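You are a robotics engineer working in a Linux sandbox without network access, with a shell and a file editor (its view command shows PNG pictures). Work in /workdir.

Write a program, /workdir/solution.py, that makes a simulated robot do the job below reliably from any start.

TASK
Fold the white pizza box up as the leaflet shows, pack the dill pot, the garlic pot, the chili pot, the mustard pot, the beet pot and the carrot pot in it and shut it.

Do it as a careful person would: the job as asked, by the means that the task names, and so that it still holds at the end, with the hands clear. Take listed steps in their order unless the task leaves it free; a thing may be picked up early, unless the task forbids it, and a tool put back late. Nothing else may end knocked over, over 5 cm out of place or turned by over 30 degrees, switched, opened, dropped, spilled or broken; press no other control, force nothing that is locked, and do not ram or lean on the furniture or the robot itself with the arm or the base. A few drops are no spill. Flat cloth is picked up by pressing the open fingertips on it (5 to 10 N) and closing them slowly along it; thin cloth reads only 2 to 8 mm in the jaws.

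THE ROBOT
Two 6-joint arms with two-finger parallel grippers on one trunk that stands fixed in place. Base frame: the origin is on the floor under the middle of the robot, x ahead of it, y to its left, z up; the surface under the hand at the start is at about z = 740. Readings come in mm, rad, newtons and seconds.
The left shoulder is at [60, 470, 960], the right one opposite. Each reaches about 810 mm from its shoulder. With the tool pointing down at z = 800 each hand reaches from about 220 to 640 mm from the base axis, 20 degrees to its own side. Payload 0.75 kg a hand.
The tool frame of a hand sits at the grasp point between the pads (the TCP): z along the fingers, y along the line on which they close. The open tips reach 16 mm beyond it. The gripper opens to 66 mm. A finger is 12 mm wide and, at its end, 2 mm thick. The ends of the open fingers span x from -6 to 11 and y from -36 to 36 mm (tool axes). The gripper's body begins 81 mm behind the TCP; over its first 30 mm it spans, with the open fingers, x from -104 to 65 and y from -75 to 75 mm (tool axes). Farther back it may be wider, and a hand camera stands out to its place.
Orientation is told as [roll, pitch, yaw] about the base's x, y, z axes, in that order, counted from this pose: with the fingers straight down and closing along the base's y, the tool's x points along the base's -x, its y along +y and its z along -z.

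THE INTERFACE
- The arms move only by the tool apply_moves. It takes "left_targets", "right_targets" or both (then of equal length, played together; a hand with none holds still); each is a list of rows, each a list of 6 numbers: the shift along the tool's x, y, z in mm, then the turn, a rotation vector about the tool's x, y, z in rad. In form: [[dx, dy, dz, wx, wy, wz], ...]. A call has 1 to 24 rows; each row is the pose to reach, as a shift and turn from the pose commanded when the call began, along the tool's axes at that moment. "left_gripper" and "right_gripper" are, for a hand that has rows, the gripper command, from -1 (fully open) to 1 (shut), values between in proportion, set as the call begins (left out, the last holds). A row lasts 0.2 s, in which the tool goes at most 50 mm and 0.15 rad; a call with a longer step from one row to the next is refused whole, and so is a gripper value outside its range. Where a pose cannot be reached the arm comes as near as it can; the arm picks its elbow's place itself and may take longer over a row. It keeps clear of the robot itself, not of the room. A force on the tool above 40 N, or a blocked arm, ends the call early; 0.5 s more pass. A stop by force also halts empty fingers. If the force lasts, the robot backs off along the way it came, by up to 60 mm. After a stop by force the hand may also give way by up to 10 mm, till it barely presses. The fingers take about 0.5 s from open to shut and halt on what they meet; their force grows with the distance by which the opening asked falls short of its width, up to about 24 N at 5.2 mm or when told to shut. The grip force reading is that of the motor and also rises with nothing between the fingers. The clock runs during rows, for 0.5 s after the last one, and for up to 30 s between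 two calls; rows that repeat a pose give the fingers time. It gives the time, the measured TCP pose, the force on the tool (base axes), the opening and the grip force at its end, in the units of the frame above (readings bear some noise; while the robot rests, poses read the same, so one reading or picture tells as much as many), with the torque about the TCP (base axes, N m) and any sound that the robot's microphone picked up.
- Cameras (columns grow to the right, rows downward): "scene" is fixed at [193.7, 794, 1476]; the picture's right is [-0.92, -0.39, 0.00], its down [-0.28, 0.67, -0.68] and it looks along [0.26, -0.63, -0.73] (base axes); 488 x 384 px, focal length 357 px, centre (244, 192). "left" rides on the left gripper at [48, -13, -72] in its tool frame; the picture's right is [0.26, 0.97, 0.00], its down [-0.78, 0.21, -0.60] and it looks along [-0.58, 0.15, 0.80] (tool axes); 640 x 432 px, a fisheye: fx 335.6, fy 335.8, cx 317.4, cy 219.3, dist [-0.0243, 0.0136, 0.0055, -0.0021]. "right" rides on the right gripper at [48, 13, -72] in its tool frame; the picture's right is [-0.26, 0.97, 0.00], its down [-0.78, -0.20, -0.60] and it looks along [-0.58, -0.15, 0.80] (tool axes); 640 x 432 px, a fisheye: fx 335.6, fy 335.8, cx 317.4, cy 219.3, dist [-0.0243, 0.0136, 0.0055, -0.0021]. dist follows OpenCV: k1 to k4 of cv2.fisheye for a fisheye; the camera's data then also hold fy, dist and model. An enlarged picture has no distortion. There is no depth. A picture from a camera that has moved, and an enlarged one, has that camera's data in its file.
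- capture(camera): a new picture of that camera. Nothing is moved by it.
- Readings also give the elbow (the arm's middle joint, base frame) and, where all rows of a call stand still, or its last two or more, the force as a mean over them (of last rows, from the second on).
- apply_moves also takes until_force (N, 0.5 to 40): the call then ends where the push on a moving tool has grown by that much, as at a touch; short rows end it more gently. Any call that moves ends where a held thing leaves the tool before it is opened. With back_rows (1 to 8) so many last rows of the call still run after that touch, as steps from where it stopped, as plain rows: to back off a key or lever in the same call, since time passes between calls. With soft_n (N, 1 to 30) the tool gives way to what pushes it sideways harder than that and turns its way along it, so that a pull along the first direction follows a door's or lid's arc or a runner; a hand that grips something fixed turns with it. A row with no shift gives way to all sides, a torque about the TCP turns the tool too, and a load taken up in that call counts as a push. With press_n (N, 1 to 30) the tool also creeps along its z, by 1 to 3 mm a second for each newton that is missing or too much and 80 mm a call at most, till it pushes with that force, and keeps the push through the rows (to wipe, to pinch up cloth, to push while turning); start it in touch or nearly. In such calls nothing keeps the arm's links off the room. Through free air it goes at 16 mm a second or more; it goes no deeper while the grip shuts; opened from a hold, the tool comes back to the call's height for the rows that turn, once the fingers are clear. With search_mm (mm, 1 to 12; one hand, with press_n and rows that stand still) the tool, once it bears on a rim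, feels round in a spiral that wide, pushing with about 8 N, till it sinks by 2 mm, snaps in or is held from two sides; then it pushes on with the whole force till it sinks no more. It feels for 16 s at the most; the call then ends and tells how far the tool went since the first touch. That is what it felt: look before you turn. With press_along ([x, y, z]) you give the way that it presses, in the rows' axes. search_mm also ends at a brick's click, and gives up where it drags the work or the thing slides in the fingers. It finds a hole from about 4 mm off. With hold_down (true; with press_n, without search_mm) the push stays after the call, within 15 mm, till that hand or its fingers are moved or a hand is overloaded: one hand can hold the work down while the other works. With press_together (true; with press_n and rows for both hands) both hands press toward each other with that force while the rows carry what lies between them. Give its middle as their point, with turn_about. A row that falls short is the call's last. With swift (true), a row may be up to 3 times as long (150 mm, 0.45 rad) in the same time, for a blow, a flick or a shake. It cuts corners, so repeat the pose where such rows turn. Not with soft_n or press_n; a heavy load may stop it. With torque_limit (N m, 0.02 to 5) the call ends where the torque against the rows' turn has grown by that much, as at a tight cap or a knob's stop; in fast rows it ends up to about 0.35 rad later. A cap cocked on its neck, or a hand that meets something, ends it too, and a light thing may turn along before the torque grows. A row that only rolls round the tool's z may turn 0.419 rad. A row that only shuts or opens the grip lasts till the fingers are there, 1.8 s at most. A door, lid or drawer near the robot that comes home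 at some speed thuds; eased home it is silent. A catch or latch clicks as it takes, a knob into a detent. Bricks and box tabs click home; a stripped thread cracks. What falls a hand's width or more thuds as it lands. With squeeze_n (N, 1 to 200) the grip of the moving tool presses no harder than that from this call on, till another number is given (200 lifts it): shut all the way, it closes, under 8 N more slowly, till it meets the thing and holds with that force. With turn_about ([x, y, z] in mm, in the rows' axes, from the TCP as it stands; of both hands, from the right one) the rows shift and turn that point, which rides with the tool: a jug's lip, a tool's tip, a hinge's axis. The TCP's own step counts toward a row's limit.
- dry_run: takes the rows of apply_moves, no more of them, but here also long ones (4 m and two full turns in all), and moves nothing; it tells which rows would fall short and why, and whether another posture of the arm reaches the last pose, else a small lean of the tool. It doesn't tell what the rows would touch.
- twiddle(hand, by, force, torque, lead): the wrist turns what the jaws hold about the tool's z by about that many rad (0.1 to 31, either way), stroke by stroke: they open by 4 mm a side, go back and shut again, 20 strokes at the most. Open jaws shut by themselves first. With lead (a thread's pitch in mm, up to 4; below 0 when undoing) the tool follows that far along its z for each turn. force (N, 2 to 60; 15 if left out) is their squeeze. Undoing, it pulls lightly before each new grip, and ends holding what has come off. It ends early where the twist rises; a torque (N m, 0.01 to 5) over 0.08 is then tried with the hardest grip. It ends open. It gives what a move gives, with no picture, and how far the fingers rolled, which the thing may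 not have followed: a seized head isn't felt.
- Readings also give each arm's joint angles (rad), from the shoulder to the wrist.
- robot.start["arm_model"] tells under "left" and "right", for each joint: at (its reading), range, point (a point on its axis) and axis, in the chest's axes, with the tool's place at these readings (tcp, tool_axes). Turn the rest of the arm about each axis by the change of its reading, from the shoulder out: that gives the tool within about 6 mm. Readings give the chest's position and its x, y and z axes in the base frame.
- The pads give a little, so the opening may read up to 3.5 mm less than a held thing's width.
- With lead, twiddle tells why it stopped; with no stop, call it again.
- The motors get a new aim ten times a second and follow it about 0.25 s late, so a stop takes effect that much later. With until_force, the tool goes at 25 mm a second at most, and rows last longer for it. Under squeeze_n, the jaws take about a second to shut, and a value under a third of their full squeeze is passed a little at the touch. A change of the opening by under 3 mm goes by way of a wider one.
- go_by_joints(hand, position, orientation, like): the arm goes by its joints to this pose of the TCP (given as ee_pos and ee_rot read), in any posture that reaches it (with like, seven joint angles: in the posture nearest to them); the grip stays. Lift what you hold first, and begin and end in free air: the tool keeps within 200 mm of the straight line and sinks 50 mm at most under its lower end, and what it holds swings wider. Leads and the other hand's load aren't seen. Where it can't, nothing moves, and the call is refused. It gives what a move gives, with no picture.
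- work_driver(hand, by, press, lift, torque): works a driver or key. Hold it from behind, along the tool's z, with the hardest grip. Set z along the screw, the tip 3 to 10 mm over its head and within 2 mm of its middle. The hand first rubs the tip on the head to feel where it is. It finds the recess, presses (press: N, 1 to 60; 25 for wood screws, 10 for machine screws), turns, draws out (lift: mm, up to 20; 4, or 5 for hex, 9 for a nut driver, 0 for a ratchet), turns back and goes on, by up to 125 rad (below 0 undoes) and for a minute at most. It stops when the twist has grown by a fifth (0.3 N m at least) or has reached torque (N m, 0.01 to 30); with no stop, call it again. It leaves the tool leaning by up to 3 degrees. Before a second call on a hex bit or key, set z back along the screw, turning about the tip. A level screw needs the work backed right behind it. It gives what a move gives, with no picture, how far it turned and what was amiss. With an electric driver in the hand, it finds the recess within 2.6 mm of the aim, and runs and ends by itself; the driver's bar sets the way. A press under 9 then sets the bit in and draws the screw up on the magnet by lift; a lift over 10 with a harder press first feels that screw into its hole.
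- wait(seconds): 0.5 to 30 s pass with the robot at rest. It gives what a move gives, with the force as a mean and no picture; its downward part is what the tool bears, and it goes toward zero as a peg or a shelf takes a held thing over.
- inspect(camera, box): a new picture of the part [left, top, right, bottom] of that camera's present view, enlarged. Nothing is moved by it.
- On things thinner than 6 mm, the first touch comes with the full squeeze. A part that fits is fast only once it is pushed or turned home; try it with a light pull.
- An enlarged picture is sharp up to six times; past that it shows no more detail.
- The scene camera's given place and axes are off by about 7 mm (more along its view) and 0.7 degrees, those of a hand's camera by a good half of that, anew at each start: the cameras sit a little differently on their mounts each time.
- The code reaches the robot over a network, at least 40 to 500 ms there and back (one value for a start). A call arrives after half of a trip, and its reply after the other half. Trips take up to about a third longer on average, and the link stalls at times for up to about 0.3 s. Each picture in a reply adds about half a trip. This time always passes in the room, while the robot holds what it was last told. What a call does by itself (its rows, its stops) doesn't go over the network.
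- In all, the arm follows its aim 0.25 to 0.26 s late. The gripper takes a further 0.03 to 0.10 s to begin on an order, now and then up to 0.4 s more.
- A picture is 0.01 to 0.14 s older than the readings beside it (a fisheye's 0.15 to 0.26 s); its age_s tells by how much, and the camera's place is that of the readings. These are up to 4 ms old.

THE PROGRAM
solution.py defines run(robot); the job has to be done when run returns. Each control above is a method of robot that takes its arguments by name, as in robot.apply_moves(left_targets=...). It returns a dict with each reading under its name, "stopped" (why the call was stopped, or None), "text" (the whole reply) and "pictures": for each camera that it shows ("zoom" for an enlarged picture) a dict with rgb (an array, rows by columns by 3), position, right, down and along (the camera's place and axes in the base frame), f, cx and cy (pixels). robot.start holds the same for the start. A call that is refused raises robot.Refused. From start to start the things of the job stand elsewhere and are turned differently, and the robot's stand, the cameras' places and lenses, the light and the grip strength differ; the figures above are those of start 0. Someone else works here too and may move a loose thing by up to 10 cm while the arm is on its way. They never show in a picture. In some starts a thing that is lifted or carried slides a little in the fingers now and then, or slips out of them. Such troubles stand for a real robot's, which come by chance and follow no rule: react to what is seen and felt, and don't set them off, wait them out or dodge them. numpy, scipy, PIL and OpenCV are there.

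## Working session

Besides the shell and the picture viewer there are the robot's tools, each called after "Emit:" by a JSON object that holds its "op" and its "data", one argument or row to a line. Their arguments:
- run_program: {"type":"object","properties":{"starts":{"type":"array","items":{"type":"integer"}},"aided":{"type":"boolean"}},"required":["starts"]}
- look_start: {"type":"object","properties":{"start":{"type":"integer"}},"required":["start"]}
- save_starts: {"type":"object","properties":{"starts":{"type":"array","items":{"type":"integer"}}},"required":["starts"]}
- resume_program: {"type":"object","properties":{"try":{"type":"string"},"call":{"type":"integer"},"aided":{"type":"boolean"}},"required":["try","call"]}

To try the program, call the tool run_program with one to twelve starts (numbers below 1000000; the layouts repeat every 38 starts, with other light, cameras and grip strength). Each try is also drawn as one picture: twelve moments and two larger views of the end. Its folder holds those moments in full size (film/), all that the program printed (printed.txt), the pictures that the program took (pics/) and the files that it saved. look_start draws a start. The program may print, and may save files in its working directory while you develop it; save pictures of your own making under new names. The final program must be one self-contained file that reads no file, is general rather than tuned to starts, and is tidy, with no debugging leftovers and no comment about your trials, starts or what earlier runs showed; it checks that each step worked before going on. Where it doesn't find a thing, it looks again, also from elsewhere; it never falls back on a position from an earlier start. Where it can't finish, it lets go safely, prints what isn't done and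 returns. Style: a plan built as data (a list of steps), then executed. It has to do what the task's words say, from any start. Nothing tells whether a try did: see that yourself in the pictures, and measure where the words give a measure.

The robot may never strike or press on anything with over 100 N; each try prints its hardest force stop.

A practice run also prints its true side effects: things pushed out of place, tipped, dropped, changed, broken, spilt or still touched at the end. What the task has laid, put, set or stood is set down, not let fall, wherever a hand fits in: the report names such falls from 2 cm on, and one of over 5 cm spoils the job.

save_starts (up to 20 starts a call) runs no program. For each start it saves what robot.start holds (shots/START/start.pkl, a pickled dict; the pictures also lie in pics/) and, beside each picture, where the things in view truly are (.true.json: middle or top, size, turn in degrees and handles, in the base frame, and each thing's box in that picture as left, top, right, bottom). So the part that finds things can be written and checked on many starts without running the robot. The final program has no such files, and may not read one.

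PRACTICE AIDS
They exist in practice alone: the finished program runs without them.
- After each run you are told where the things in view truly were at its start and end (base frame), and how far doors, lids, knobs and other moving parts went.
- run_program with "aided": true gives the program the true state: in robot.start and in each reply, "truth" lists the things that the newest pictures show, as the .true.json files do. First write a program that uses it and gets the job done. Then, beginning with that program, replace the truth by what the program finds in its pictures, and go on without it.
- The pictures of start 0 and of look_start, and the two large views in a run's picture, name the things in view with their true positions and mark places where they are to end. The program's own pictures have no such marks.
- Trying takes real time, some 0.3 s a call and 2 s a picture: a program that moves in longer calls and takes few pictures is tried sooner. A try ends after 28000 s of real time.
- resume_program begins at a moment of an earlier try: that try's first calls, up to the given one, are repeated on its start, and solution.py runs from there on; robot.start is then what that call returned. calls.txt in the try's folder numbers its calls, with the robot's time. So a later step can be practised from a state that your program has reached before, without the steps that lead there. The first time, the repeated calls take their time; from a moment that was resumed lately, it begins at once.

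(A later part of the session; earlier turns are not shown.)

```bash
cd /workdir; ls; wc -l src/*.py; ls runs | tail -15
```

```text
__pycache__
build.py
calfit.pkl
core.py
dbg.py
e1.py
e2.py
e3.py
e4.py
e5.py
e6.py
e7.py
exp.py
fold.py
geo.py
kin.py
lay.py
lib.py
lib0.py
mock.py
mont.py
ops.py
pics
rect.py
runs
shots
solution.py
src
src_058
start0
summ.py
t.py
tab.py
top.py
v
vis.py
  166 src/1_base.py
  127 src/2_box.py
   73 src/3_see.py
  312 src/3b_track.py
  312 src/4_arms.py
  674 src/5_fold.py
  202 src/6_pots.py
  126 src/7_plan.py
 1992 total
058_start26
058_start6
058_start9
059_start42
059_start45
059_start47
059_start48
059_start52
059_start57
059_start64
059_start67
059_start70
059_start72
059_start73
059_start75
```

```bash
cd /workdir; cat src/1_base.py src/2_box.py
```

```text
"""Fold a pizza box from its flat blank, pack the six pots in it and shut the lid.

Lengths are in mm. Angles are in degrees, except for joints and rotation vectors. The box frame lies in the middle of
the base, with X toward the right side wall, Y toward the lid and Z up from the table.
"""
from collections import namedtuple
from contextlib import suppress
from copy import copy
from itertools import product

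import cv2
import numpy as np
from scipy import ndimage
from scipy.optimize import least_squares
from scipy.spatial import KDTree
from scipy.spatial.transform import Rotation


class Trouble(Exception):
    """Something did not go as planned; the step is tried again."""


# ---------------------------------------------------------------------------------------------------------- geometry

def vec(*v):
    return np.array(v, float)


def sin(deg):
    return np.sin(np.radians(deg))


def cos(deg):
    return np.cos(np.radians(deg))


def norm(v):
    return np.linalg.norm(v, axis=-1)


def rot(v):
    return cv2.Rodrigues(np.asarray(v, float))[0]


def log_rot(R):
    return Rotation.from_matrix(R).as_rotvec()


def rot_x(deg):
    return rot([np.radians(deg), 0, 0])


def rot_y(deg):
    return rot([0, np.radians(deg), 0])


def rot_z(deg):
    return rot([0, 0, np.radians(deg)])


def level(deg):
    """Unit vector in the x-y plane."""
    return vec(cos(deg), sin(deg), 0)


def rising(deg):
    """Unit vector in the x-z plane."""
    return vec(cos(deg), 0, sin(deg))


def distance_to(things, points):
    """How far each point lies from the nearest of the things, seen from above."""
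    return KDTree(things[:, :2]).query(points[:, :2])[0]


def bearing(v):
    return np.degrees(np.arctan2(v[1], v[0]))


UP = vec(0, 0, 1)
TABLE = 740.0

# --------------------------------------------------------------------------------------------------------- the robot

SHOULDER = {'left': vec(60, 470, 960), 'right': vec(60, -470, 960)}
UPPER_ARM, FOREARM, HAND, ELBOW_OFFSET = 305.94, 300.0, 199.7, 0.1974
JOINT_LOW = vec(-3.05, -1.815, 0.035, -3.05, -1.83, -3.05)
JOINT_HIGH = vec(3.05, 1.2217, 3.106, 3.05, 2.199, 3.05)
STIFFNESS = vec(65, 250, 200, 90, 120, 10)  # N m / rad
POINTING_DOWN = np.diag([-1.0, 1, -1])
TIP = vec(4.3, 0, 16.3)  # between the fingertips, in the tool frame
CAMERA_AT = vec(48.4, -12.9, -72.2)
CAMERA_AXES = np.array([[.2565, .9665, 0], [-.7758, .2059, -.5965], [-.5765, .153, .8026]]).T
MOUNT = {'left': (CAMERA_AT, CAMERA_AXES),
         'right': (CAMERA_AT * [1, -1, 1], np.diag([1, -1, 1]) @ CAMERA_AXES @ np.diag([-1, 1, 1]))}
HULL = np.array([(x, s * y, z) for s in (1, -1) for x, y, z in
                 ((-130, 30, -120), (65, 25, -72), (20, 75, -81), (-20, 75, -81), (0, 35, -200))], float)
FINGER_BALLS = np.array([(4, 2, 9, 8), (5, 7, -16, 12), (5, 12, -48, 20)], float)
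HAND_BALLS = np.array([(0, 52, -96, 26), (0, -52, -96, 26), (0, 0, -100, 35), (52, 0, -78, 24), (-60, 0, -108, 34),
                       (-105, 0, -118, 32), (0, 0, -150, 42), (0, 0, -200, 45)], float)


def tool(heading, tilt=0, spin=0):
    """Tool axes with the fingers down, then tilted toward `heading`, where the camera also looks."""
    return rot_z(heading) @ rot_y(-tilt) @ POINTING_DOWN @ rot_z(spin)


def forward(side, q):
    """Tool position and axes, and a point on each joint's axis and that axis."""
    s = -1 if side == 'left' else 1
    a = rot([0, 0, s * q[0]])
    b = a @ rot([0, q[1], 0])
    c = b @ rot([0, q[2], 0])
    d = c @ rot([0, 0, s * q[3]])
    e = d @ rot([0, q[4], 0])
    f = e @ rot([0, 0, s * q[5]])
    shoulder = SHOULDER[side]
    elbow = shoulder + b @ rising(90 - np.degrees(ELBOW_OFFSET)) * UPPER_ARM
    wrist = elbow + c[:, 2] * FOREARM
    return (wrist + f[:, 2] * HAND, f, [shoulder, shoulder, elbow, wrist, wrist, wrist],
            [s * a[:, 2], a[:, 1], b[:, 1], s * c[:, 2], d[:, 1], s * e[:, 2]])


def inverse(side, p, R):
    """Joint angles for a tool pose, or None out of reach."""
    s = -1 if side == 'left' else 1
    w = p - R[:, 2] * HAND - SHOULDER[side]
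    d = norm(w)
    if not 60 < d < UPPER_ARM + FOREARM - 1:
        return None
    turn, lean = np.arctan2(w[1], w[0]), np.arctan2(np.hypot(w[0], w[1]), w[2])
    upper = lean - np.arccos((UPPER_ARM ** 2 + d * d - FOREARM ** 2) / (2 * UPPER_ARM * d)) - ELBOW_OFFSET
    fore = lean + np.arccos((FOREARM ** 2 + d * d - UPPER_ARM ** 2) / (2 * FOREARM * d))
    m = (rot([0, 0, turn]) @ rot([0, fore, 0])).T @ R
    return vec(s * turn, upper, fore - upper, s * np.arctan2(m[1, 2], m[0, 2]), np.arccos(np.clip(m[2, 2], -1, 1)),
               s * np.arctan2(m[2, 1], -m[2, 0]))


def room(side, p, R):
    """How freely an arm takes a pose: 1 or more is free, below 0 is impossible."""
    reach = (UPPER_ARM + FOREARM - 4 - norm(p - R[:, 2] * HAND - SHOULDER[side])) / 30
    q = inverse(side, p, R) if reach > 0 else None
    if q is None:
        return min(reach, 0) - .1
    hull = p + HULL @ R.T
    trunk = np.maximum(hull[:, 0] - 180, hull[:, 2] - 900).min()
    return min(reach, trunk / 15, min((q - JOINT_LOW).min(), (JOINT_HIGH - q).min(), q[4] - .15) / .15)


def strain(side, q, push, across=0):
    """How far the joints have to be aimed beyond their place for a fingertip to exert a force."""
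    p, R, points, axes = forward(side, q)
    return (np.cross(p + R @ (TIP + [0, across, 0]) - np.array(points), push) * axes).sum(1) / 1000 / STIFFNESS


def balls(side, p, R, width=0):
    """The fingers, hand and forearm as spheres (x, y, z, radius)."""
    elbow, wrist = forward(side, inverse(side, p, R))[2][2:4]
    finger = FINGER_BALLS + [0, width / 2, 0, 0]
    hand = np.r_[finger, finger * [1, -1, 1, 1], HAND_BALLS]
    return np.r_[np.c_[p + hand[:, :3] @ R.T, hand[:, 3]], np.c_[np.linspace(wrist, elbow, 6), np.full(6, 42)]]


def gap(a, b):
    return (norm(a[:, None, :3] - b[None, :, :3]) - a[:, None, 3] - b[None, :, 3]).min(initial=999)


# ----------------------------------------------------------------------------------------------------------- the box

# A panel hangs on its parent by a hinge through `hinge`; `facing` points across it. All is given for the flat blank.
Panel = namedtuple('Panel', 'parent hinge facing corners')
CARD = 3.0


def both_halves(*corners):
    return list(corners) + [(-x, y) for x, y in corners[::-1]]


def blank_panels():
    panels = {
        'base': Panel(None, (0, 0), 0, both_halves((86.5, -91.7), (86.5, 91.6))),
        'front wall': Panel('base', (0, -91.7), -90, both_halves((87.7, -139.6), (87.7, -91.7))),
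        'wall top': Panel('front wall', (0, -139.6), -90, both_halves((85.5, -146.4), (85.5, -139.6))),
        'inner wall': Panel('wall top', (0, -146.4), -90, both_halves((80.7, -191.5), (83.6, -146.4))),
        'back wall': Panel('base', (0, 91.6), 90, both_halves((86, 91.6), (86, 140.1))),
        'lid': Panel('back wall', (0, 140.1), 90, both_halves((82.3, 140.1), (82.3, 310.4))),
        'lid flap': Panel('lid', (0, 310.4), 90, both_halves((78.2, 310.4), (65.5, 353.3)))}
    for side, m in (('left', -1), ('right', 1)):
        for name, parent, hinge, facing, corners in (
                ('side', 'base', (86.5, 0), 90 - 90 * m, ((86.5, -88.2), (134.35, -88.2), (134.35, 88.2), (86.5, 88.2))),
                ('front ear', f'{side} side', (110, -88.2), -90,
                 ((89, -147.3), (122.5, -147.3), (132.45, -127), (132.45, -88.2), (89, -88.2))),
                ('back ear', f'{side} side', (110, 88.2), 90,
                 ((89, 88.2), (132.45, 88.2), (132.45, 124), (122.5, 144.4), (89, 144.4))),
                ('lid wing', 'lid', (82.3, 240), 90 - 90 * m,
                 ((82.3, 146.3), (90, 148), (98, 153.2), (106, 162), (114, 174.3), (121.8, 190), (121.8, 291.3),
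                  (82.3, 306.5)))):
            panels[f'{side} {name}'] = Panel(parent, (m * hinge[0], hinge[1]), facing, [(m * x, y) for x, y in corners[::m]])
    return panels


PANELS = blank_panels()
HINGES = tuple(PANELS)[1:]
SIDES = {'left side': -1, 'right side': 1}
FRONT = ('front wall', 'wall top', 'inner wall')
COVER = ('back wall', 'lid')


def inside(corners, xy):
    """How far points lie within a convex polygon whose corners run anticlockwise."""
    corners = np.array(corners)
    along = np.roll(corners, -1, 0) - corners
    inward = along[:, ::-1] * [-1, 1] / norm(along)[:, None]
    return (xy @ inward.T - (corners * inward).sum(1)).min(-1)


def spread_over(corners, step, margin=0):
    """Points spread over a panel of the flat blank."""
    low, high = np.min(corners, 0) + margin, np.max(corners, 0) - margin
    xy = np.array(list(product(*(np.linspace(a, b, int(abs(b - a) / step) + 2) for a, b in zip(low, high)))))
    xy = xy[inside(corners, xy) > margin - .1]
    return np.c_[xy, np.full(len(xy), CARD / 2)]


CLOUD = {name: spread_over(panel.corners, 17) for name, panel in PANELS.items()}


class Box:
    """The box's pose on the table and the angles of its hinges."""

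    def __init__(self, centre, yaw, angle=()):
        self.centre, self.yaw = centre, yaw
        self.angle = dict.fromkeys(HINGES, 0.0) | dict(angle)

    def bent(self, names, angles):
        """The same box with other angles at some hinges."""
        return Box(self.centre, self.yaw, self.angle | dict(zip(names, angles)))

    def axes(self):
        return rot_z(self.yaw)

    def at(self, x, y, z=0):
        return self.centre + self.axes() @ vec(x, y, z)

    def local(self, p):
        return (p - self.centre) @ self.axes()

    def total(self, *names):
        return sum(self.angle[name] for name in names)

    def frames(self):
        """For each panel, the turn and shift that take it from the flat blank to its place."""
        frames = {'base': (self.axes(), self.centre)}
        for name in HINGES:
            parent, hinge, facing, _ = PANELS[name]
            R, p = frames[parent]
            turn, hinge = rot(level(facing - 90) * np.radians(self.angle[name])), vec(*hinge, CARD / 2)
            frames[name] = R @ turn, p + R @ (hinge - turn @ hinge)
        return frames

    def balls(self, names=HINGES):
        """Panels as small spheres (x, y, z, radius)."""
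        frames = self.frames()
        points = np.concatenate([CLOUD[name] @ frames[name][0].T + frames[name][1] for name in names])
        return np.c_[points, np.full(len(points), 3)]


def blank_slabs():
    """The panels, tabs and slots as convex slabs: their panels, their bounding planes and points along their rims."""
    slabs = [(name, panel.corners, True) for name, panel in PANELS.items()]
    for (name, x0, x1, y0, y1), m in product((('inner wall', 32, 63.5, -194.5, -190), ('base', 29.3, 65.8, -86.4, -82)),
                                             (1, -1)):
        slabs.append((name, [(m * x, y) for x, y in ((x0, y0), (x1, y0), (x1, y1), (x0, y1))[::m]], name != 'base'))
    planes, rims = [], []
    for k, (name, corners, white) in enumerate(slabs):
        joined = [panel.corners for other, panel in PANELS.items() if name == panel.parent or other == PANELS[name].parent]
        own = [(*UP, CARD + .1 * (not white), white), (*-UP, 0, white)]
        corners = np.c_[corners, np.zeros(len(corners))]
        for a, b in zip(corners, np.roll(corners, -1, 0)):
            outward, n = np.cross(b - a, UP) / norm(b - a), int(norm(b - a) / 7) + 1
            own.append((*outward, outward @ a, any(inside(other, ((a + b) / 2 + outward)[:2]) > 0 for other in joined)))
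            rims += [(k, *(a + (b - a) * (i + .5) / n + z * UP), *outward) for i in range(n) for z in (0, CARD)]
        planes.append((own + own)[:10])
    return [slab[0] for slab in slabs], np.array(planes), np.array(rims)


def hangs_on(name, hinge):
    return name == hinge or name != 'base' and hangs_on(PANELS[name].parent, hinge)


# A plane is (normal, offset, whether white); a rim point is (slab, point, outward direction).
SLABS, PLANES, RIMS = blank_slabs()
CARRIED = np.array([[hangs_on(name, hinge) for hinge in HINGES] for name in SLABS])
```

```bash
cd /workdir; cat src/4_arms.py
```

```text
# ---------------------------------------------------------------------------------------------------------- the arms

class Arm:
    """One arm. It corrects for the joints' offsets, friction and softness."""

    def __init__(self, bot, side):
        self.bot, self.side = bot, side
        self.offsets, self.mount = np.zeros(6), MOUNT[side]
        self.lag_up = np.radians([.12, .6, .55, .1, .35, .15])
        self.lag_down = np.radians([.12, 1.15, .5, .25, .45, .15])
        self.aim = self.travel = self.lens = None
        self.command, self.direction, self.adrift = self.reading(), np.zeros(6), False

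    def rebase(self):
        """After a stop the robot counts from where the tool stands."""
        self.command, self.direction, self.adrift = self.reading(), np.zeros(6), True

    def value(self, name):
        return np.array(self.bot.last[f'{self.side}_{name}'])

    def reading(self):
        return self.value('ee_pos'), Rotation.from_euler('xyz', self.value('ee_rot')).as_matrix() @ POINTING_DOWN

    def opening(self):
        return float(self.value('opening'))

    def grip_force(self):
        return float(self.value('gripper_force'))

    def pressing(self):
        return self.value('contact_force')[2]

    def joints(self):
        told, solved = np.delete(self.value('joint angles'), 2), inverse(self.side, *self.reading())
        return told if solved is None or abs(solved - told).max() > .02 else (told + solved) / 2

    def pose(self):
        return forward(self.side, self.joints() + self.offsets)[:2]

    def tip(self, finger=0):
        p, R = self.pose()
        return p + R @ (TIP + [0, finger * self.opening() / 2, 0])

    def solve(self, p, R):
        q = inverse(self.side, p, R)
        if q is None or np.maximum(q - self.offsets - JOINT_HIGH, JOINT_LOW - q + self.offsets).max() > .04:
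            raise Trouble(f'the {self.side} hand cannot reach there')
        return np.clip(q - self.offsets, JOINT_LOW + .002, JOINT_HIGH - .002)

    def joint_path(self, start, way, step, turn, by_joints):
        path = []
        for (p0, R0), (p1, R1) in zip([start] + way, way):
            if by_joints:
                q0, q1 = self.solve(p0, R0), self.solve(p1, R1)
                n = max(abs(q1 - q0) @ [600, 600, 450, 0, 200, 0] / step, abs(q1 - q0).max() / turn)
                path += list(np.linspace(q0, q1, int(n) + 2)[1:])
            else:
                w = log_rot(R0.T @ R1)
                n = max(1, int(np.ceil(max(norm(p1 - p0) / step, norm(w) / turn))))
                path += [self.solve(p0 + (p1 - p0) * i / n, R0 @ rot(w * i / n)) for i in range(1, n + 1)]
        return path

    def go(self, *way, width=None, step=35, turn=.13, by_joints=False, mode='fresh', push=None, finger=0, **options):
        """Move through poses. `push` is a force for a fingertip to exert.

        Mode 'fresh' starts from the measured pose and 'free' also learns the friction. 'track' goes on from the last
        aim, and 'hold' does so without changing the allowance for friction.
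        """
        fresh = mode in ('fresh', 'free')
        start = self.pose() if fresh else self.aim
        q = self.joints() if fresh else self.solve(*start)
        path = self.joint_path(start, list(way), step, turn, by_joints)
        self.aim, self.travel = way[-1], path[-1] - (path[-3] if len(path) > 2 else self.joints())
        poses = []
        for goal in path:
            moving = (abs(goal - q) > (.0007 if fresh else .002)) & (mode != 'hold')
            self.direction, q = np.where(moving, np.sign(goal - q), self.direction), np.where(moving, goal, q)
            command = goal + self.lag_up * (self.direction > 0) - self.lag_down * (self.direction < 0)
            if push is not None:
                command += strain(self.side, goal, push, finger * self.opening() / 2)
            command = np.clip(command, JOINT_LOW + .002, JOINT_HIGH - .002)
            command[2] = max(command[2], .21)
            poses.append(forward(self.side, command)[:2])
        stop = self.send(poses, width, **options)
        if mode == 'free' and not stop:
            self.learn()
        return stop

    def send(self, poses, width=None, **options):
        """Play commanded poses, with the jaws told to `width`. Returns why the robot stopped early, if it did."""
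        rows = []
        for (p0, R0), (p1, R1) in zip([self.command] + poses, poses):
            w = log_rot(R0.T @ R1)
            n = int(max(norm(p1 - p0) / 48, norm(w) / .145)) + 1
            rows += [(p0 + (p1 - p0) * i / n, R0 @ rot(w * i / n)) for i in range(1, n + 1)]
        if width is not None:
            options[f'{self.side}_gripper'] = float(np.clip(1 - width / 33, -1, 1))
        for first in range(0, len(rows), 24):
            part, (p0, R0) = rows[first:first + 24], self.command
            options[f'{self.side}_targets'] = [[*(R0.T @ (p - p0)), *log_rot(R0.T @ R)] for p, R in part]
            reply = self.bot.last = self.bot.robot.apply_moves(**options)
            self.command = part[-1]
            self.bot.clicks += reply['text'].count('click')
            if reply['stopped'] or 'out of reach' in reply['text']:
                for arm in (self.bot.left, self.bot.right) if reply['stopped'] else (self,):
                    arm.rebase()
                if 'would meet' in reply['text']:
                    raise Trouble('the robot is in its own way')
                return reply['stopped'] or 'out of reach'
        return None

    def learn(self):
        """Update how far each joint trails its command."""
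        command = inverse(self.side, *self.command)
        if command is not None:
            lag = command - self.joints()
            self.lag_up += .4 * (self.travel > .01) * (np.clip(lag, -.01, .035) - self.lag_up)
            self.lag_down += .4 * (self.travel < -.01) * (np.clip(-lag, -.01, .035) - self.lag_down)

    def to(self, *way, within=.7, tries=4, **options):
        """Move through free air and correct until the tool is at the last pose."""
        if self.go(*way, mode='free', **options):
            raise Trouble(f'the {self.side} hand met something')
        p, R = way[-1]
        goal = self.solve(p, R)
        for _ in range(tries):
            now, axes = self.pose()
            command = inverse(self.side, *self.command)
            if command is None or (norm(now - p) < within and norm(log_rot(axes @ R.T)) < .008):
                return
            error = goal - self.joints()
            off = abs(error) > [.0008, .0008, .001, .003, .002, .004]
            reversing = off & (np.sign(error) != self.direction)
            lag = .85 * np.where(error > 0, self.lag_up, -self.lag_down)
            command = np.where(reversing, goal + lag, command + off * error)
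            self.direction = np.where(off, np.sign(error), self.direction)
            pose = forward(self.side, np.clip(command, JOINT_LOW, JOINT_HIGH))[:2]
            if norm(pose[0] - self.command[0]) > 45:
                return
            self.send([pose])

    def jaws(self, width, rows=3, **options):
        return self.send([self.command] * rows, width, **options)

    def rise(self, height):
        """Lift the fingertips straight up to at least this height above the table."""
        p, R = self.pose()
        lift = TABLE + height - min(self.tip(1)[2], self.tip(-1)[2])
        if lift > 8:
            above = [p + lift * UP + k * level(bearing(SHOULDER[self.side] - p)) for k in (0, 15, 30, 50)]
            self.go((max(above, key=lambda at: min(room(self.side, at, R), .1)), R))

    def raised(self, p, R, height, back):
        """A pose above this one and drawn toward the shoulder, farther if need be; or None."""
        inward = level(bearing(SHOULDER[self.side] - p))
        options = (vec(*p[:2], max(p[2], TABLE + height)) + (back + k) * inward for k in (0, 30, 60, 90))
        return next(((at, R) for at in options if room(self.side, at, R) > .2), None)

    def way_to(self, p, R):
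        """Poses that lead to this one without brushing the other arm, the box or anything else."""
        other = self.bot.left if self is self.bot.right else self.bot.right
        groups = [balls(other.side, *other.pose(), other.opening()) + [0, 0, 0, 10], self.bot.things]
        groups += [self.bot.box.balls()] if self.bot.box else []
        here, options = self.pose(), []
        for k, detour in enumerate((None, (0, 80), (150, 0), (210, 0), (150, 80), (280, 0), (280, 80), (340, 0))):
            way = [self.raised(*here, *detour), self.raised(p, R, *detour), (p, R)] if detour else [(p, R)]
            if all(way):
                path = [self.joints()] + self.joint_path(here, way, 25, .2, True)
                bodies = [balls(self.side, *forward(self.side, q + self.offsets)[:2], self.opening()) for q in path]
                gaps = np.array([[gap(group, body) for group in groups] for body in bodies])
                options.append(((gaps - gaps[[0, -1]].min(0, initial=12)).min(), -k, way))
                if options[-1][0] > -2:
                    break
        return max(options)[2]

    def swing(self, p, R, **options):
        """Go to a pose in free air by the joints."""
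        if self.adrift:
            here, axes = self.command = self.reading()
            self.adrift = False
            with suppress(self.bot.robot.Refused):
                self.bot.last = self.bot.robot.go_by_joints(
                    hand=self.side, position=here.tolist(), like=self.value('joint angles').tolist(),
                    orientation=Rotation.from_matrix(axes @ POINTING_DOWN).as_euler('xyz').tolist())
        if self.go(*self.way_to(p, R), by_joints=True, mode='free', **options):
            raise Trouble(f'the {self.side} hand met something')

    def park(self):
        s = 1 if self.side == 'left' else -1
        p = vec(330, s * 320, TABLE + 280)
        if norm(self.pose()[0] - p) > 30:
            self.rise(75)
            self.swing(p, tool(-s * 20), width=66, squeeze_n=200)

    def camera(self, joints, offsets=None, mount=None):
        p, R = forward(self.side, joints + (self.offsets if offsets is None else offsets))[:2]
        at, axes = mount or self.mount
        return p + R @ at, R @ axes

    def picture(self):
        """A picture from the resting hand, with the corrected camera pose."""
        self.jaws(None, 1)
        pic = Picture(self.bot.robot.capture(camera=self.side)['pictures'][self.side])
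        at, axes = MOUNT[self.side]
        R = pic.R @ axes.T
        pic.joints = inverse(self.side, pic.p - R @ at, R)
        pic.p, pic.R = self.camera(pic.joints)
        return pic

    def picture_from(self, options):
        """A picture from the cheapest of these poses."""
        if not options:
            raise Trouble('there is no view of that place')
        self.rise(75)
        self.swing(*min(options, key=lambda option: option[0])[1:], width=66, squeeze_n=200)
        return self.picture()

    def foresee(self, p, R):
        """The camera as it would stand at this tool pose, with the part of its view that the fingers hide."""
        pic = copy(self.lens)
        pic.p, pic.R = p + R @ self.mount[0], R @ self.mount[1]
        return pic

    def calibrate(self, views, box, move_box):
        """Fit the joint offsets, the camera mount and maybe the blank's pose to views of the flat blank."""
        views = [(pic, *fit) for pic in views for fit in [fit_flat(pic, box)] if fit]
        if len(views) < 3:
            raise Trouble(f'the {self.side} camera does not see the blank well enough')
        self.lens = copy(views[0][0])
        self.lens.dark = np.median([view[0].dark for view in views], 0)
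        seen_tips = np.median([find_fingertips(view[0], self.side) for view in views], 0)
        tips = TIP + np.outer([-1, 1] if self.side == 'left' else [1, -1], [0, 32.9, 0])
        spread = vec(1.5, 1, 1, 1.5, 2, 3, 3, 3, 3, .4, .4, .4, *([60, 60, 1.5, 8] if move_box else [.3, .3, .3, .1]))
        at, axes = MOUNT[self.side]

        def unpack(x):
            mount = at + x[6:9], rot(np.radians(x[9:12])) @ axes
            return np.radians(x[:6]), mount, box.centre + x[12:15], box.yaw + x[15]

        def errors(x):
            offsets, mount, centre, yaw = unpack(x)
            out = [x / spread, (views[0][0].project(tips, *mount) - seen_tips).ravel() / .7]
            for pic, model, pixels, outward in views:
                uv = pic.project(centre + model @ rot_z(yaw).T, *self.camera(pic.joints, offsets, mount))
                r = ((uv - pixels) * outward).sum(1)
                out.append(r / (1 + (r / .7) ** 2) ** .25 / 1.2)
            return np.concatenate(out)

        fit = least_squares(errors, np.zeros(16))
        self.info = np.percentile(abs(fit.fun), [50, 80, 95])
        if np.percentile(abs(fit.fun), 85) > 1.2:
            raise Trouble(f'the views of the {self.side} camera do not agree')
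        self.offsets, self.mount, centre, yaw = unpack(fit.x)
        if move_box:
            box.centre, box.yaw = centre, yaw


class Bot:
    """The robot and what it knows of the job."""

    def __init__(self, robot):
        self.robot, self.last = robot, robot.start
        self.left, self.right = Arm(self, 'left'), Arm(self, 'right')
        self.box = None
        self.fixed = {}  # the angles of hinges that are locked
        self.pots = {}
        self.free_to = None  # the y up to which the table is bare beyond the lid
        self.bare_spots = None
        self.things = np.zeros((0, 4))  # whatever else stands on the table, as spheres
        self.finished = set()
        self.clicks = self.retries = 0

    def wait(self, seconds):
        self.last = self.robot.wait(seconds=seconds)
        self.clicks += self.last['text'].count('click')

    def viewpoints(self, arm, target, heading, height):
        """Tool poses that hold the camera above a point, or as nearly as may be, and how far each is from that."""
        home, card = level(bearing(SHOULDER[arm.side] - target)), self.box and self.box.balls()
        for turn in range(-150, 181, 30):
            R = tool(heading + turn)
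            for back in range(0, 330, 15):
                p = target + height * UP + 70 * R[:, 0] - R @ arm.mount[0] + back * home
                if room(arm.side, p, R) > .6 and p[0] > 230:
                    if not self.box or gap(card, balls(arm.side, p, R, 66)) > 20:
                        yield abs(turn) + back, p, R
                    break

    def view(self, arm, target, heading, height):
        """Take a picture of a place from above."""
        return arm.picture_from(list(self.viewpoints(arm, target, heading, height)))

    def look(self, at=(0, 0), moved=(), heading=None, height=215):
        """Update the box's pose and the hinges that `moved`. Take the most telling view, and more until it is certain."""
        arm, box, pics = self.left, self.box, []
        heading = bearing(-arm.pose()[1][:, 0]) if heading is None else heading
        pivot, inward = box.at(*at), box.at(0, 60) - box.at(*at)
        moved = tuple(name for name in moved if name not in self.fixed)
        for higher in (0, 25, 130, 150, 60):
            options = []
            for target in (pivot, pivot + inward * min(1, 55 / (norm(inward) + 1))):
                for detour, p, R in self.viewpoints(arm, target, heading, height + higher):
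                    pic = arm.foresee(p, R)
                    if all(pic.R[:, 2] @ other.R[:, 2] < .93 for other in pics):
                        options.append((doubt_left(box, pics + [pic], moved, pivot) + detour / 600, p, R))
            pics.append(arm.picture_from(options))
            guess, sureness = track(box, pics, moved, pivot)
            if sureness >= 1 - .12 * (len(pics) - 1):
                box.centre, box.yaw, box.angle = guess.centre, guess.yaw, guess.angle | self.fixed
                return pics[-1]
        raise Trouble('the box cannot be made out')
```

```bash
cd /workdir; sed -n 1,340p src/5_fold.py
```

```text
# ----------------------------------------------------------------------------------------------------------- folding

class Site:
    """A hinge at which the left hand works. Its x axis points across the hinge, toward the flap.

    The inner finger is planted on the card and holds it down while the outer finger works the flap. A pose is given
    by the inner fingertip, the lean that lifts the outer finger, the jaws' width and a swivel about the vertical.
    """

    STROKE = (((-13, 0, 3), -3, 66), ((-13, 0, 3), 44, 45), ((-40, 0, 3), 30, 20), ((-13, 0, 90), 0, 66))

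    def __init__(self, bot, hinge, facing, moved=(), keys=STROKE, flips=(1, -1)):
        self.bot, self.arm, self.box = bot, bot.left, bot.box
        self.hinge, self.facing, self.moved, self.keys, self.flips = hinge, facing, moved, keys, flips
        self.down = self.outward = self.swivel = 0
        self.spot = None
        self.home = self.box.centre.copy()
        self.choose_posture()

    def choose_posture(self):
        """Choose which finger is the inner one and how the tool tilts along the hinge."""
        self.origin, self.axes = self.box.at(*self.hinge), rot_z(self.box.yaw + self.facing)
        options = []
        for self.flip, self.tilt in product(self.flips, (0, 10, -10, 18, -18, 25, -25)):
            free = min(room('left', *self.pose(*key)) for key in self.keys)
            roll = abs(inverse('left', *self.pose(*self.keys[0]))[5]) if free > 0 else 0
            options.append((min(free, 1) - abs(self.tilt) / 40 - roll / 30, free, self.flip, self.tilt))
        _, self.free, self.flip, self.tilt = max(options)

    def look(self, height=215):
        self.bot.look(self.hinge, self.moved, bearing(-self.pose(*self.keys[0])[1][:, 0]), height)
        self.choose_posture()

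    def pose(self, tip, lean, width, swivel=None):
        m = self.axes @ rot_z(self.swivel if swivel is None else swivel) @ rot_y(-lean) @ rot_x(self.tilt)
        across, along = self.flip * m[:, 0], -m[:, 2]
        R = np.c_[np.cross(across, along), across, along]
        corner = 2 * max(0, sin(lean)) + 5.5 * abs(sin(self.tilt))
        return self.origin + self.axes @ vec(*tip) + corner * UP + m[:, 0] * width / 2 - R @ TIP, R

    def tip(self):
        return (self.arm.tip(-self.flip) - self.origin) @ self.axes

    def here(self, z=3):
        return vec(*self.tip()[:2], z)

    def lean(self):
        return np.degrees(np.arcsin(self.flip * self.arm.pose()[1][2, 1]))

    def holding(self):
        return self.arm.grip_force() > 5

    def press(self, tip, lean, width=None, rows=1, mode='track', again=True, pull=0, jaws=None, **options):
        """Move while the inner finger presses down."""
        pose = self.pose(tip, lean, self.arm.opening() if width is None else width)
        for _ in range(3):
            push = pull - self.down * UP - self.outward * self.axes[:, 0]
            stop = self.arm.go(*[pose] * rows, width=jaws, mode=mode, push=push, finger=-self.flip, **options)
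            if not stop or not again:
                return stop
            mode = 'fresh'
            self.down *= .75 if 'force' in stop else 1
        return stop

    def regulate(self, force, gain=.4):
        """Bring the push toward the force wanted."""
        if not self.bot.last['stopped']:
            self.down += gain * (force - self.arm.pressing())
        self.down = np.clip(self.down, force - 9, force + 6)

    def slide_jaws(self, lean, width, force, step=7):
        """Move the outer finger while the inner one stays planted."""
        start = self.arm.opening()
        if abs(width - start) < 3.2:  # the gripper would go there by way of a wider opening
            return
        for w in np.linspace(start, width, max(1, int(np.ceil(abs(width - start) / step))) + 1)[1:]:
            self.regulate(force, .3)
            self.press(self.spot, lean, w, jaws=w)

    def hover(self, tip, lean, width, z=80):
        self.arm.rise(min(z, 80))
        self.arm.swing(*self.pose((tip[0], tip[1], z), lean, width), width=width, squeeze_n=200)

    def plant(self, tip, lean, width, force=9):
        self.spot, self.down, self.outward = vec(*tip), 0, 0
        self.arm.to(self.pose(self.spot + 5 * UP, lean, width), step=15, width=width, squeeze_n=200)
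        self.arm.go(self.pose(tip, lean, width), step=2)
        self.down = .45 * force
        self.press(tip, lean, width, mode='hold')
        if self.tip()[2] > 11:
            raise Trouble('the finger did not come down on the card')

    def leave(self, *way):
        """Lift off through poses given from the planted spot."""
        self.down = 0
        self.arm.go(*[self.pose(self.spot + shift, lean, width) for shift, lean, width in way])

    def stroke(self, angle, inset, width):
        """Squeeze the flap's edge and lean, which breaks its crease.

        Returns True if the edge slid up the outer finger instead; the inner finger then stays planted.
        """
        arm = self.arm
        self.plant((-inset, 0, 3), -2.5, width)
        self.regulate(10)
        self.press((.5 - inset, 0, 3), -2.5, width - 6, 3, 'hold', jaws=width - 12, squeeze_n=7)
        width, tip = arm.opening(), self.here()
        self.down, self.outward = 18, 4
        arm.go(self.pose(tip, -4.4, width), self.pose(tip, -2.4, width), mode='track', finger=-self.flip,
               push=-self.down * UP - self.outward * self.axes[:, 0])
        self.outward = 7
        self.regulate(22)
        self.press(tip, -2.4, width, 3, 'hold', jaws=width - 20, squeeze_n=16)
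        if angle > 14 and arm.opening() < width - 14:
            self.spot, self.down, self.outward = self.here(), min(self.down, 18), 0
            return True
        for lean in (4, 14, 24, 34, 44):
            self.regulate(22)
            if not self.press(self.here(), lean, again=False, turn=.06) and not self.holding():
                break
        if self.holding():
            self.bot.wait(8)
        self.release()
        return False

    def release(self):
        """Open, draw the box back to where it lay and lift off."""
        back = self.spot + (self.home - self.box.centre) @ self.axes
        self.spot, self.down, self.outward, lean = self.here(), min(self.down, 8), 0, self.lean()
        self.press(self.spot, lean, mode='hold')
        self.slide_jaws(lean, 66, 9, 30)
        way = (back - self.here()) * [1, 1, 0]
        if norm(way) > 5:
            self.regulate(9)
            self.press(self.here() + way * min(1, 28 / norm(way)), lean, 66, mode='fresh', step=12,
                       pull=3 * self.axes @ way / norm(way))
        self.spot = self.here()
        self.leave(((0, 0, 12), lean, 66), ((8, 0, 55), 0, 66))

    def lift_flap(self, length):
        """Get the outer finger behind the flap, with the inner one planted at the hinge."""
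        for _ in range(8):
            angle = self.box.total(*self.moved)
            width = min(66, length * cos(max(0, angle - 6)) + 18)
            self.hover((-13, 0), -3, width, 70)
            if angle > 38:
                self.plant((-10, 0, 3), -1, width, 25)
                self.down = 18
                self.slide_jaws(0, width - 14, 18)
                return
            if self.stroke(angle, 13, width):
                return
            self.look()
        raise Trouble('the flap does not come up')

    def clamp(self, most):
        """Pinch the flap upright and lean it inward."""
        self.press(self.spot, -2, squeeze_n=200)
        if self.arm.opening() > 30:
            self.slide_jaws(-2, 26, 17, 10)
        self.press(self.spot, 8)
        self.slide_jaws(8, 3, 17, 10)
        self.press(self.spot, 8, 2, 2, 'hold', jaws=0)
        for lean in (.6 * most, most):
            self.regulate(16)
            self.press(self.spot, lean, 2, turn=.08)
        self.bot.wait(5)
        self.down = 12
        self.press(self.spot, 4, 2)
        self.slide_jaws(4, 50, 9, 25)
        self.leave(((0, 0, 5), 4, 50))

    def overbend(self, length, angle):
        """Bend the standing flap well past upright, so that it springs back only to about upright."""
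        def width_for(inset):
            return (inset * sin(angle) + 1.5 + 1.5 * cos(angle)) / sin(angle - 28)

        inset = min(40, 59 - length * cos(self.box.total(*self.moved)))
        self.hover((-inset, 0), 1, 66, 70)
        self.plant((-inset, 0, 3), 1, 66, 25)
        self.down = 20
        self.slide_jaws(3, inset + 12, 20, 12)
        self.press(self.spot, 28, turn=.08)
        self.slide_jaws(28, width_for(inset) + 6, 20)
        inset = -self.tip()[0]
        self.slide_jaws(28, width_for(inset) + 1, 20)
        self.bot.wait(15)
        self.down = 15
        self.slide_jaws(28, inset + 8, 14, 8)
        self.press(self.spot, 8)
        self.slide_jaws(8, 66, 8, 20)
        self.leave(((0, 0, 77), 8, 66))


Flap = namedtuple('Flap', 'hinge facing length hinges bend stands lean', defaults=(42,))
FLAPS = {'left side': Flap((-86.5, 0), 180, 47.9, ('left side',), 152, 80),
         'right side': Flap((86.5, 0), 0, 47.9, ('right side',), 152, 80),
         'inner wall': Flap((0, -144), -90, 47.5, ('wall top', 'inner wall'), 150, 76),
         'left lid wing': Flap((-82.3, 240), 180, 39.5, ('left lid wing',), 155, 87),
         'right lid wing': Flap((82.3, 240), 0, 39.5, ('right lid wing',), 155, 87),
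         'lid flap': Flap((0, 311), 90, 42.3, ('lid flap',), 132, 60)}


def flap_site(bot, name):
    flap = FLAPS[name]
    return Site(bot, flap.hinge, flap.facing, flap.hinges)


def stand_flap(bot, name):
    """Fold a flat flap up so that it stays up."""
    flap, site = FLAPS[name], flap_site(bot, name)
    site.look()
    if bot.box.total(*flap.hinges) < 56:
        site.lift_flap(flap.length)
        site.clamp(flap.lean)
        site.look()
    for more in (0, 5, 10):
        angle = bot.box.total(*flap.hinges)
        if not 50 < angle < flap.stands:
            break
        if settle_box(bot):
            site.look()
        site.overbend(flap.length, flap.bend + more)
        site.look()
    return bot.box.total(*flap.hinges) > flap.stands - 4


def work_pose(bot, reach=372, farthest=225, nearest=165):
    """Where both hands work well on a box that extends this far toward the lid's end."""
    y = min(max(bot.box.centre[1], nearest), bot.free_to - reach, farthest)
    x = np.interp(y, (105, 165, 225), (374, 403, 415))
    return vec(x, y, bot.box.centre[2]), np.interp(y, (105, 165), (-12, -6))


def drag_blank(bot, goal):
    """Press on the flat base and draw it along."""
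    site = Site(bot, (0, 20), -90, keys=(((0, 0, 3), 3, 20),))
    site.hover((0, 0), 3, 20)
    site.plant((0, 0, 3), 3, 20)
    site.regulate(8)
    way = goal - bot.box.centre
    site.press(site.spot + way @ site.axes, 3, 20, mode='fresh', step=12, pull=3 * way / norm(way))
    site.spot = site.here()
    site.leave(((0, 0, 77), 3, 20))
    bot.box.centre = goal
    bot.look()


def move_box(bot, goal, yaw):
    """Pinch a standing side wall and slide the box to a pose."""
    box, arm = bot.box, bot.left
    options = []
    for (name, m), along, heading, tilt in product(SIDES.items(), (0, -45, 45), (90, -90), (0, 12, -12, 24, -24)):
        if box.angle[name] > 60:
            held = vec(m * (86.5 + 24 * cos(box.angle[name])), along, 25)
            way = []
            for u in (0, .5, 1):
                turned = box.yaw + u * (yaw - box.yaw)
                R = tool(turned + heading, tilt)
                way.append((box.centre + u * (goal - box.centre) + rot_z(turned) @ held - R @ TIP, R))
            free = min(room('left', p + lift * UP, R) for p, R in way for lift in (0, 60))
            rolls = [inverse('left', *pose)[5] for pose in way] if free > 0 else [0]
            if np.ptp(rolls) < 3:
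                options.append((min(free, 1) - abs(tilt) / 60 - abs(along) / 200 - abs(rolls[0]) / 30, way))
    way = max(options, key=lambda option: option[0])[1]
    p, R = way[0]
    arm.rise(75)
    arm.swing(p + 55 * UP, R, width=44, squeeze_n=200)
    arm.to(way[0], step=15, within=1.5)
    arm.jaws(0, 4)
    if not 1 < arm.opening() < 8:
        raise Trouble('the side wall is not in the fingers')
    stop = arm.go(*[(p + UP, R) for p, R in way[1:]], step=12, turn=.06)
    if not stop:
        arm.to(way[-1], within=2, tries=1)
        box.centre, box.yaw = goal, yaw
    arm.jaws(30)
    bot.look(height=330 if box.total(*COVER) > 10 else 215)
    if norm(goal - box.centre) > 20 or abs(yaw - box.yaw) > 8:
        raise Trouble('the box did not follow the hand')


def settle_box(bot, *limits):
    """Bring the box to its work pose, once a side wall stands. Returns whether it was moved."""
    box, (goal, yaw) = bot.box, work_pose(bot, *limits)
    if max(box.angle[name] for name in SIDES) < 60 or (norm(goal - box.centre) < 17 and abs(yaw - box.yaw) < 6):
        return False
    move_box(bot, goal, yaw)
    return True


def raise_flap(bot, name):
    settle_box(bot)
    return stand_flap(bot, name)


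def raise_side(bot):
    """Stand up the side wall that is easier to reach among those still down."""
    settle_box(bot)
    todo = [name for name in SIDES if name not in bot.finished]
    name = max(todo, key=lambda n: min(flap_site(bot, n).free, 1.5) - abs(flap_site(bot, n).tilt) / 20)
    if flap_site(bot, name).free < .7 and len(todo) == 2:
        drag_blank(bot, work_pose(bot)[0])
    if stand_flap(bot, name):
        bot.finished.add(name)
    return name in bot.finished


# Each pass plants the inner finger, then sweeps the outer one round it behind the ear. Points count from the ear's
# hinge, along the unfolded ear and inward; the sweep is given as (angle of the ear, distance from its hinge).
EarPass = namedtuple('EarPass', 'below plant start sweep unwind seconds')
EAR_PASSES = [EarPass(36, (7, 48), (24, -15.8), ((0, 22), (18, 25), (38, 36), (58, 45), (75, 48)), 0, 8),
              EarPass(66, (-23, 23), (40, 5), ((55, 26), (80, 26), (105, 29), (127, 32)), -28, 8),
              EarPass(77, (-41, 27), (25, 25), ((90, 32), (112, 35), (128, 38), (139, 41)), -8, 15)]
# The back ears have to stay square, or the back wall jams under them.
SQUARE_PASS = EarPass(86, (-45, 16), (20, 22), ((90, 24), (112, 25), (130, 28), (143, 33), (150, 38)), 0, 15)


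def ear_site(bot, side, end, ear_pass):
    """The site of a pass at an ear, where its finger is planted, and the swivel and width along its sweep."""
    m, n = SIDES[f'{side} side'], 1 if end == 'back' else -1
    outer = [vec(*ear_pass.start, 0)] + [r * level(e) + 1.5 * level(e - 90) for e, r in ear_pass.sweep]
    sweep = [(m * n * bearing(d), min(66, norm(d))) for d in outer - vec(*ear_pass.plant, 0)]
    spot = vec(ear_pass.plant[0], m * n * ear_pass.plant[1], 3)
    keys = [(spot, 2, width, swivel) for swivel, width in sweep]
    return Site(bot, (m * 86.5, n * 88.2), 90 * n, (f'{side} {end} ear',), keys), spot, sweep


def fold_ear(bot, side, end):
    """Swing an ear in, past square, so that it stays in."""
    settle_box(bot)
    name, passes = f'{side} {end} ear', EAR_PASSES if end == 'front' else EAR_PASSES[:2] + [SQUARE_PASS]
    ear_site(bot, side, end, EAR_PASSES[0])[0].look()
    for _ in range(5):
        ear_pass = next((p for p in passes if bot.box.angle[name] < p.below), None)
        if ear_pass is None:
            break
        if ear_site(bot, side, end, ear_pass)[0].free < .35:
            move_box(bot, bot.box.centre + [-20, 0, 0], bot.box.yaw)
```

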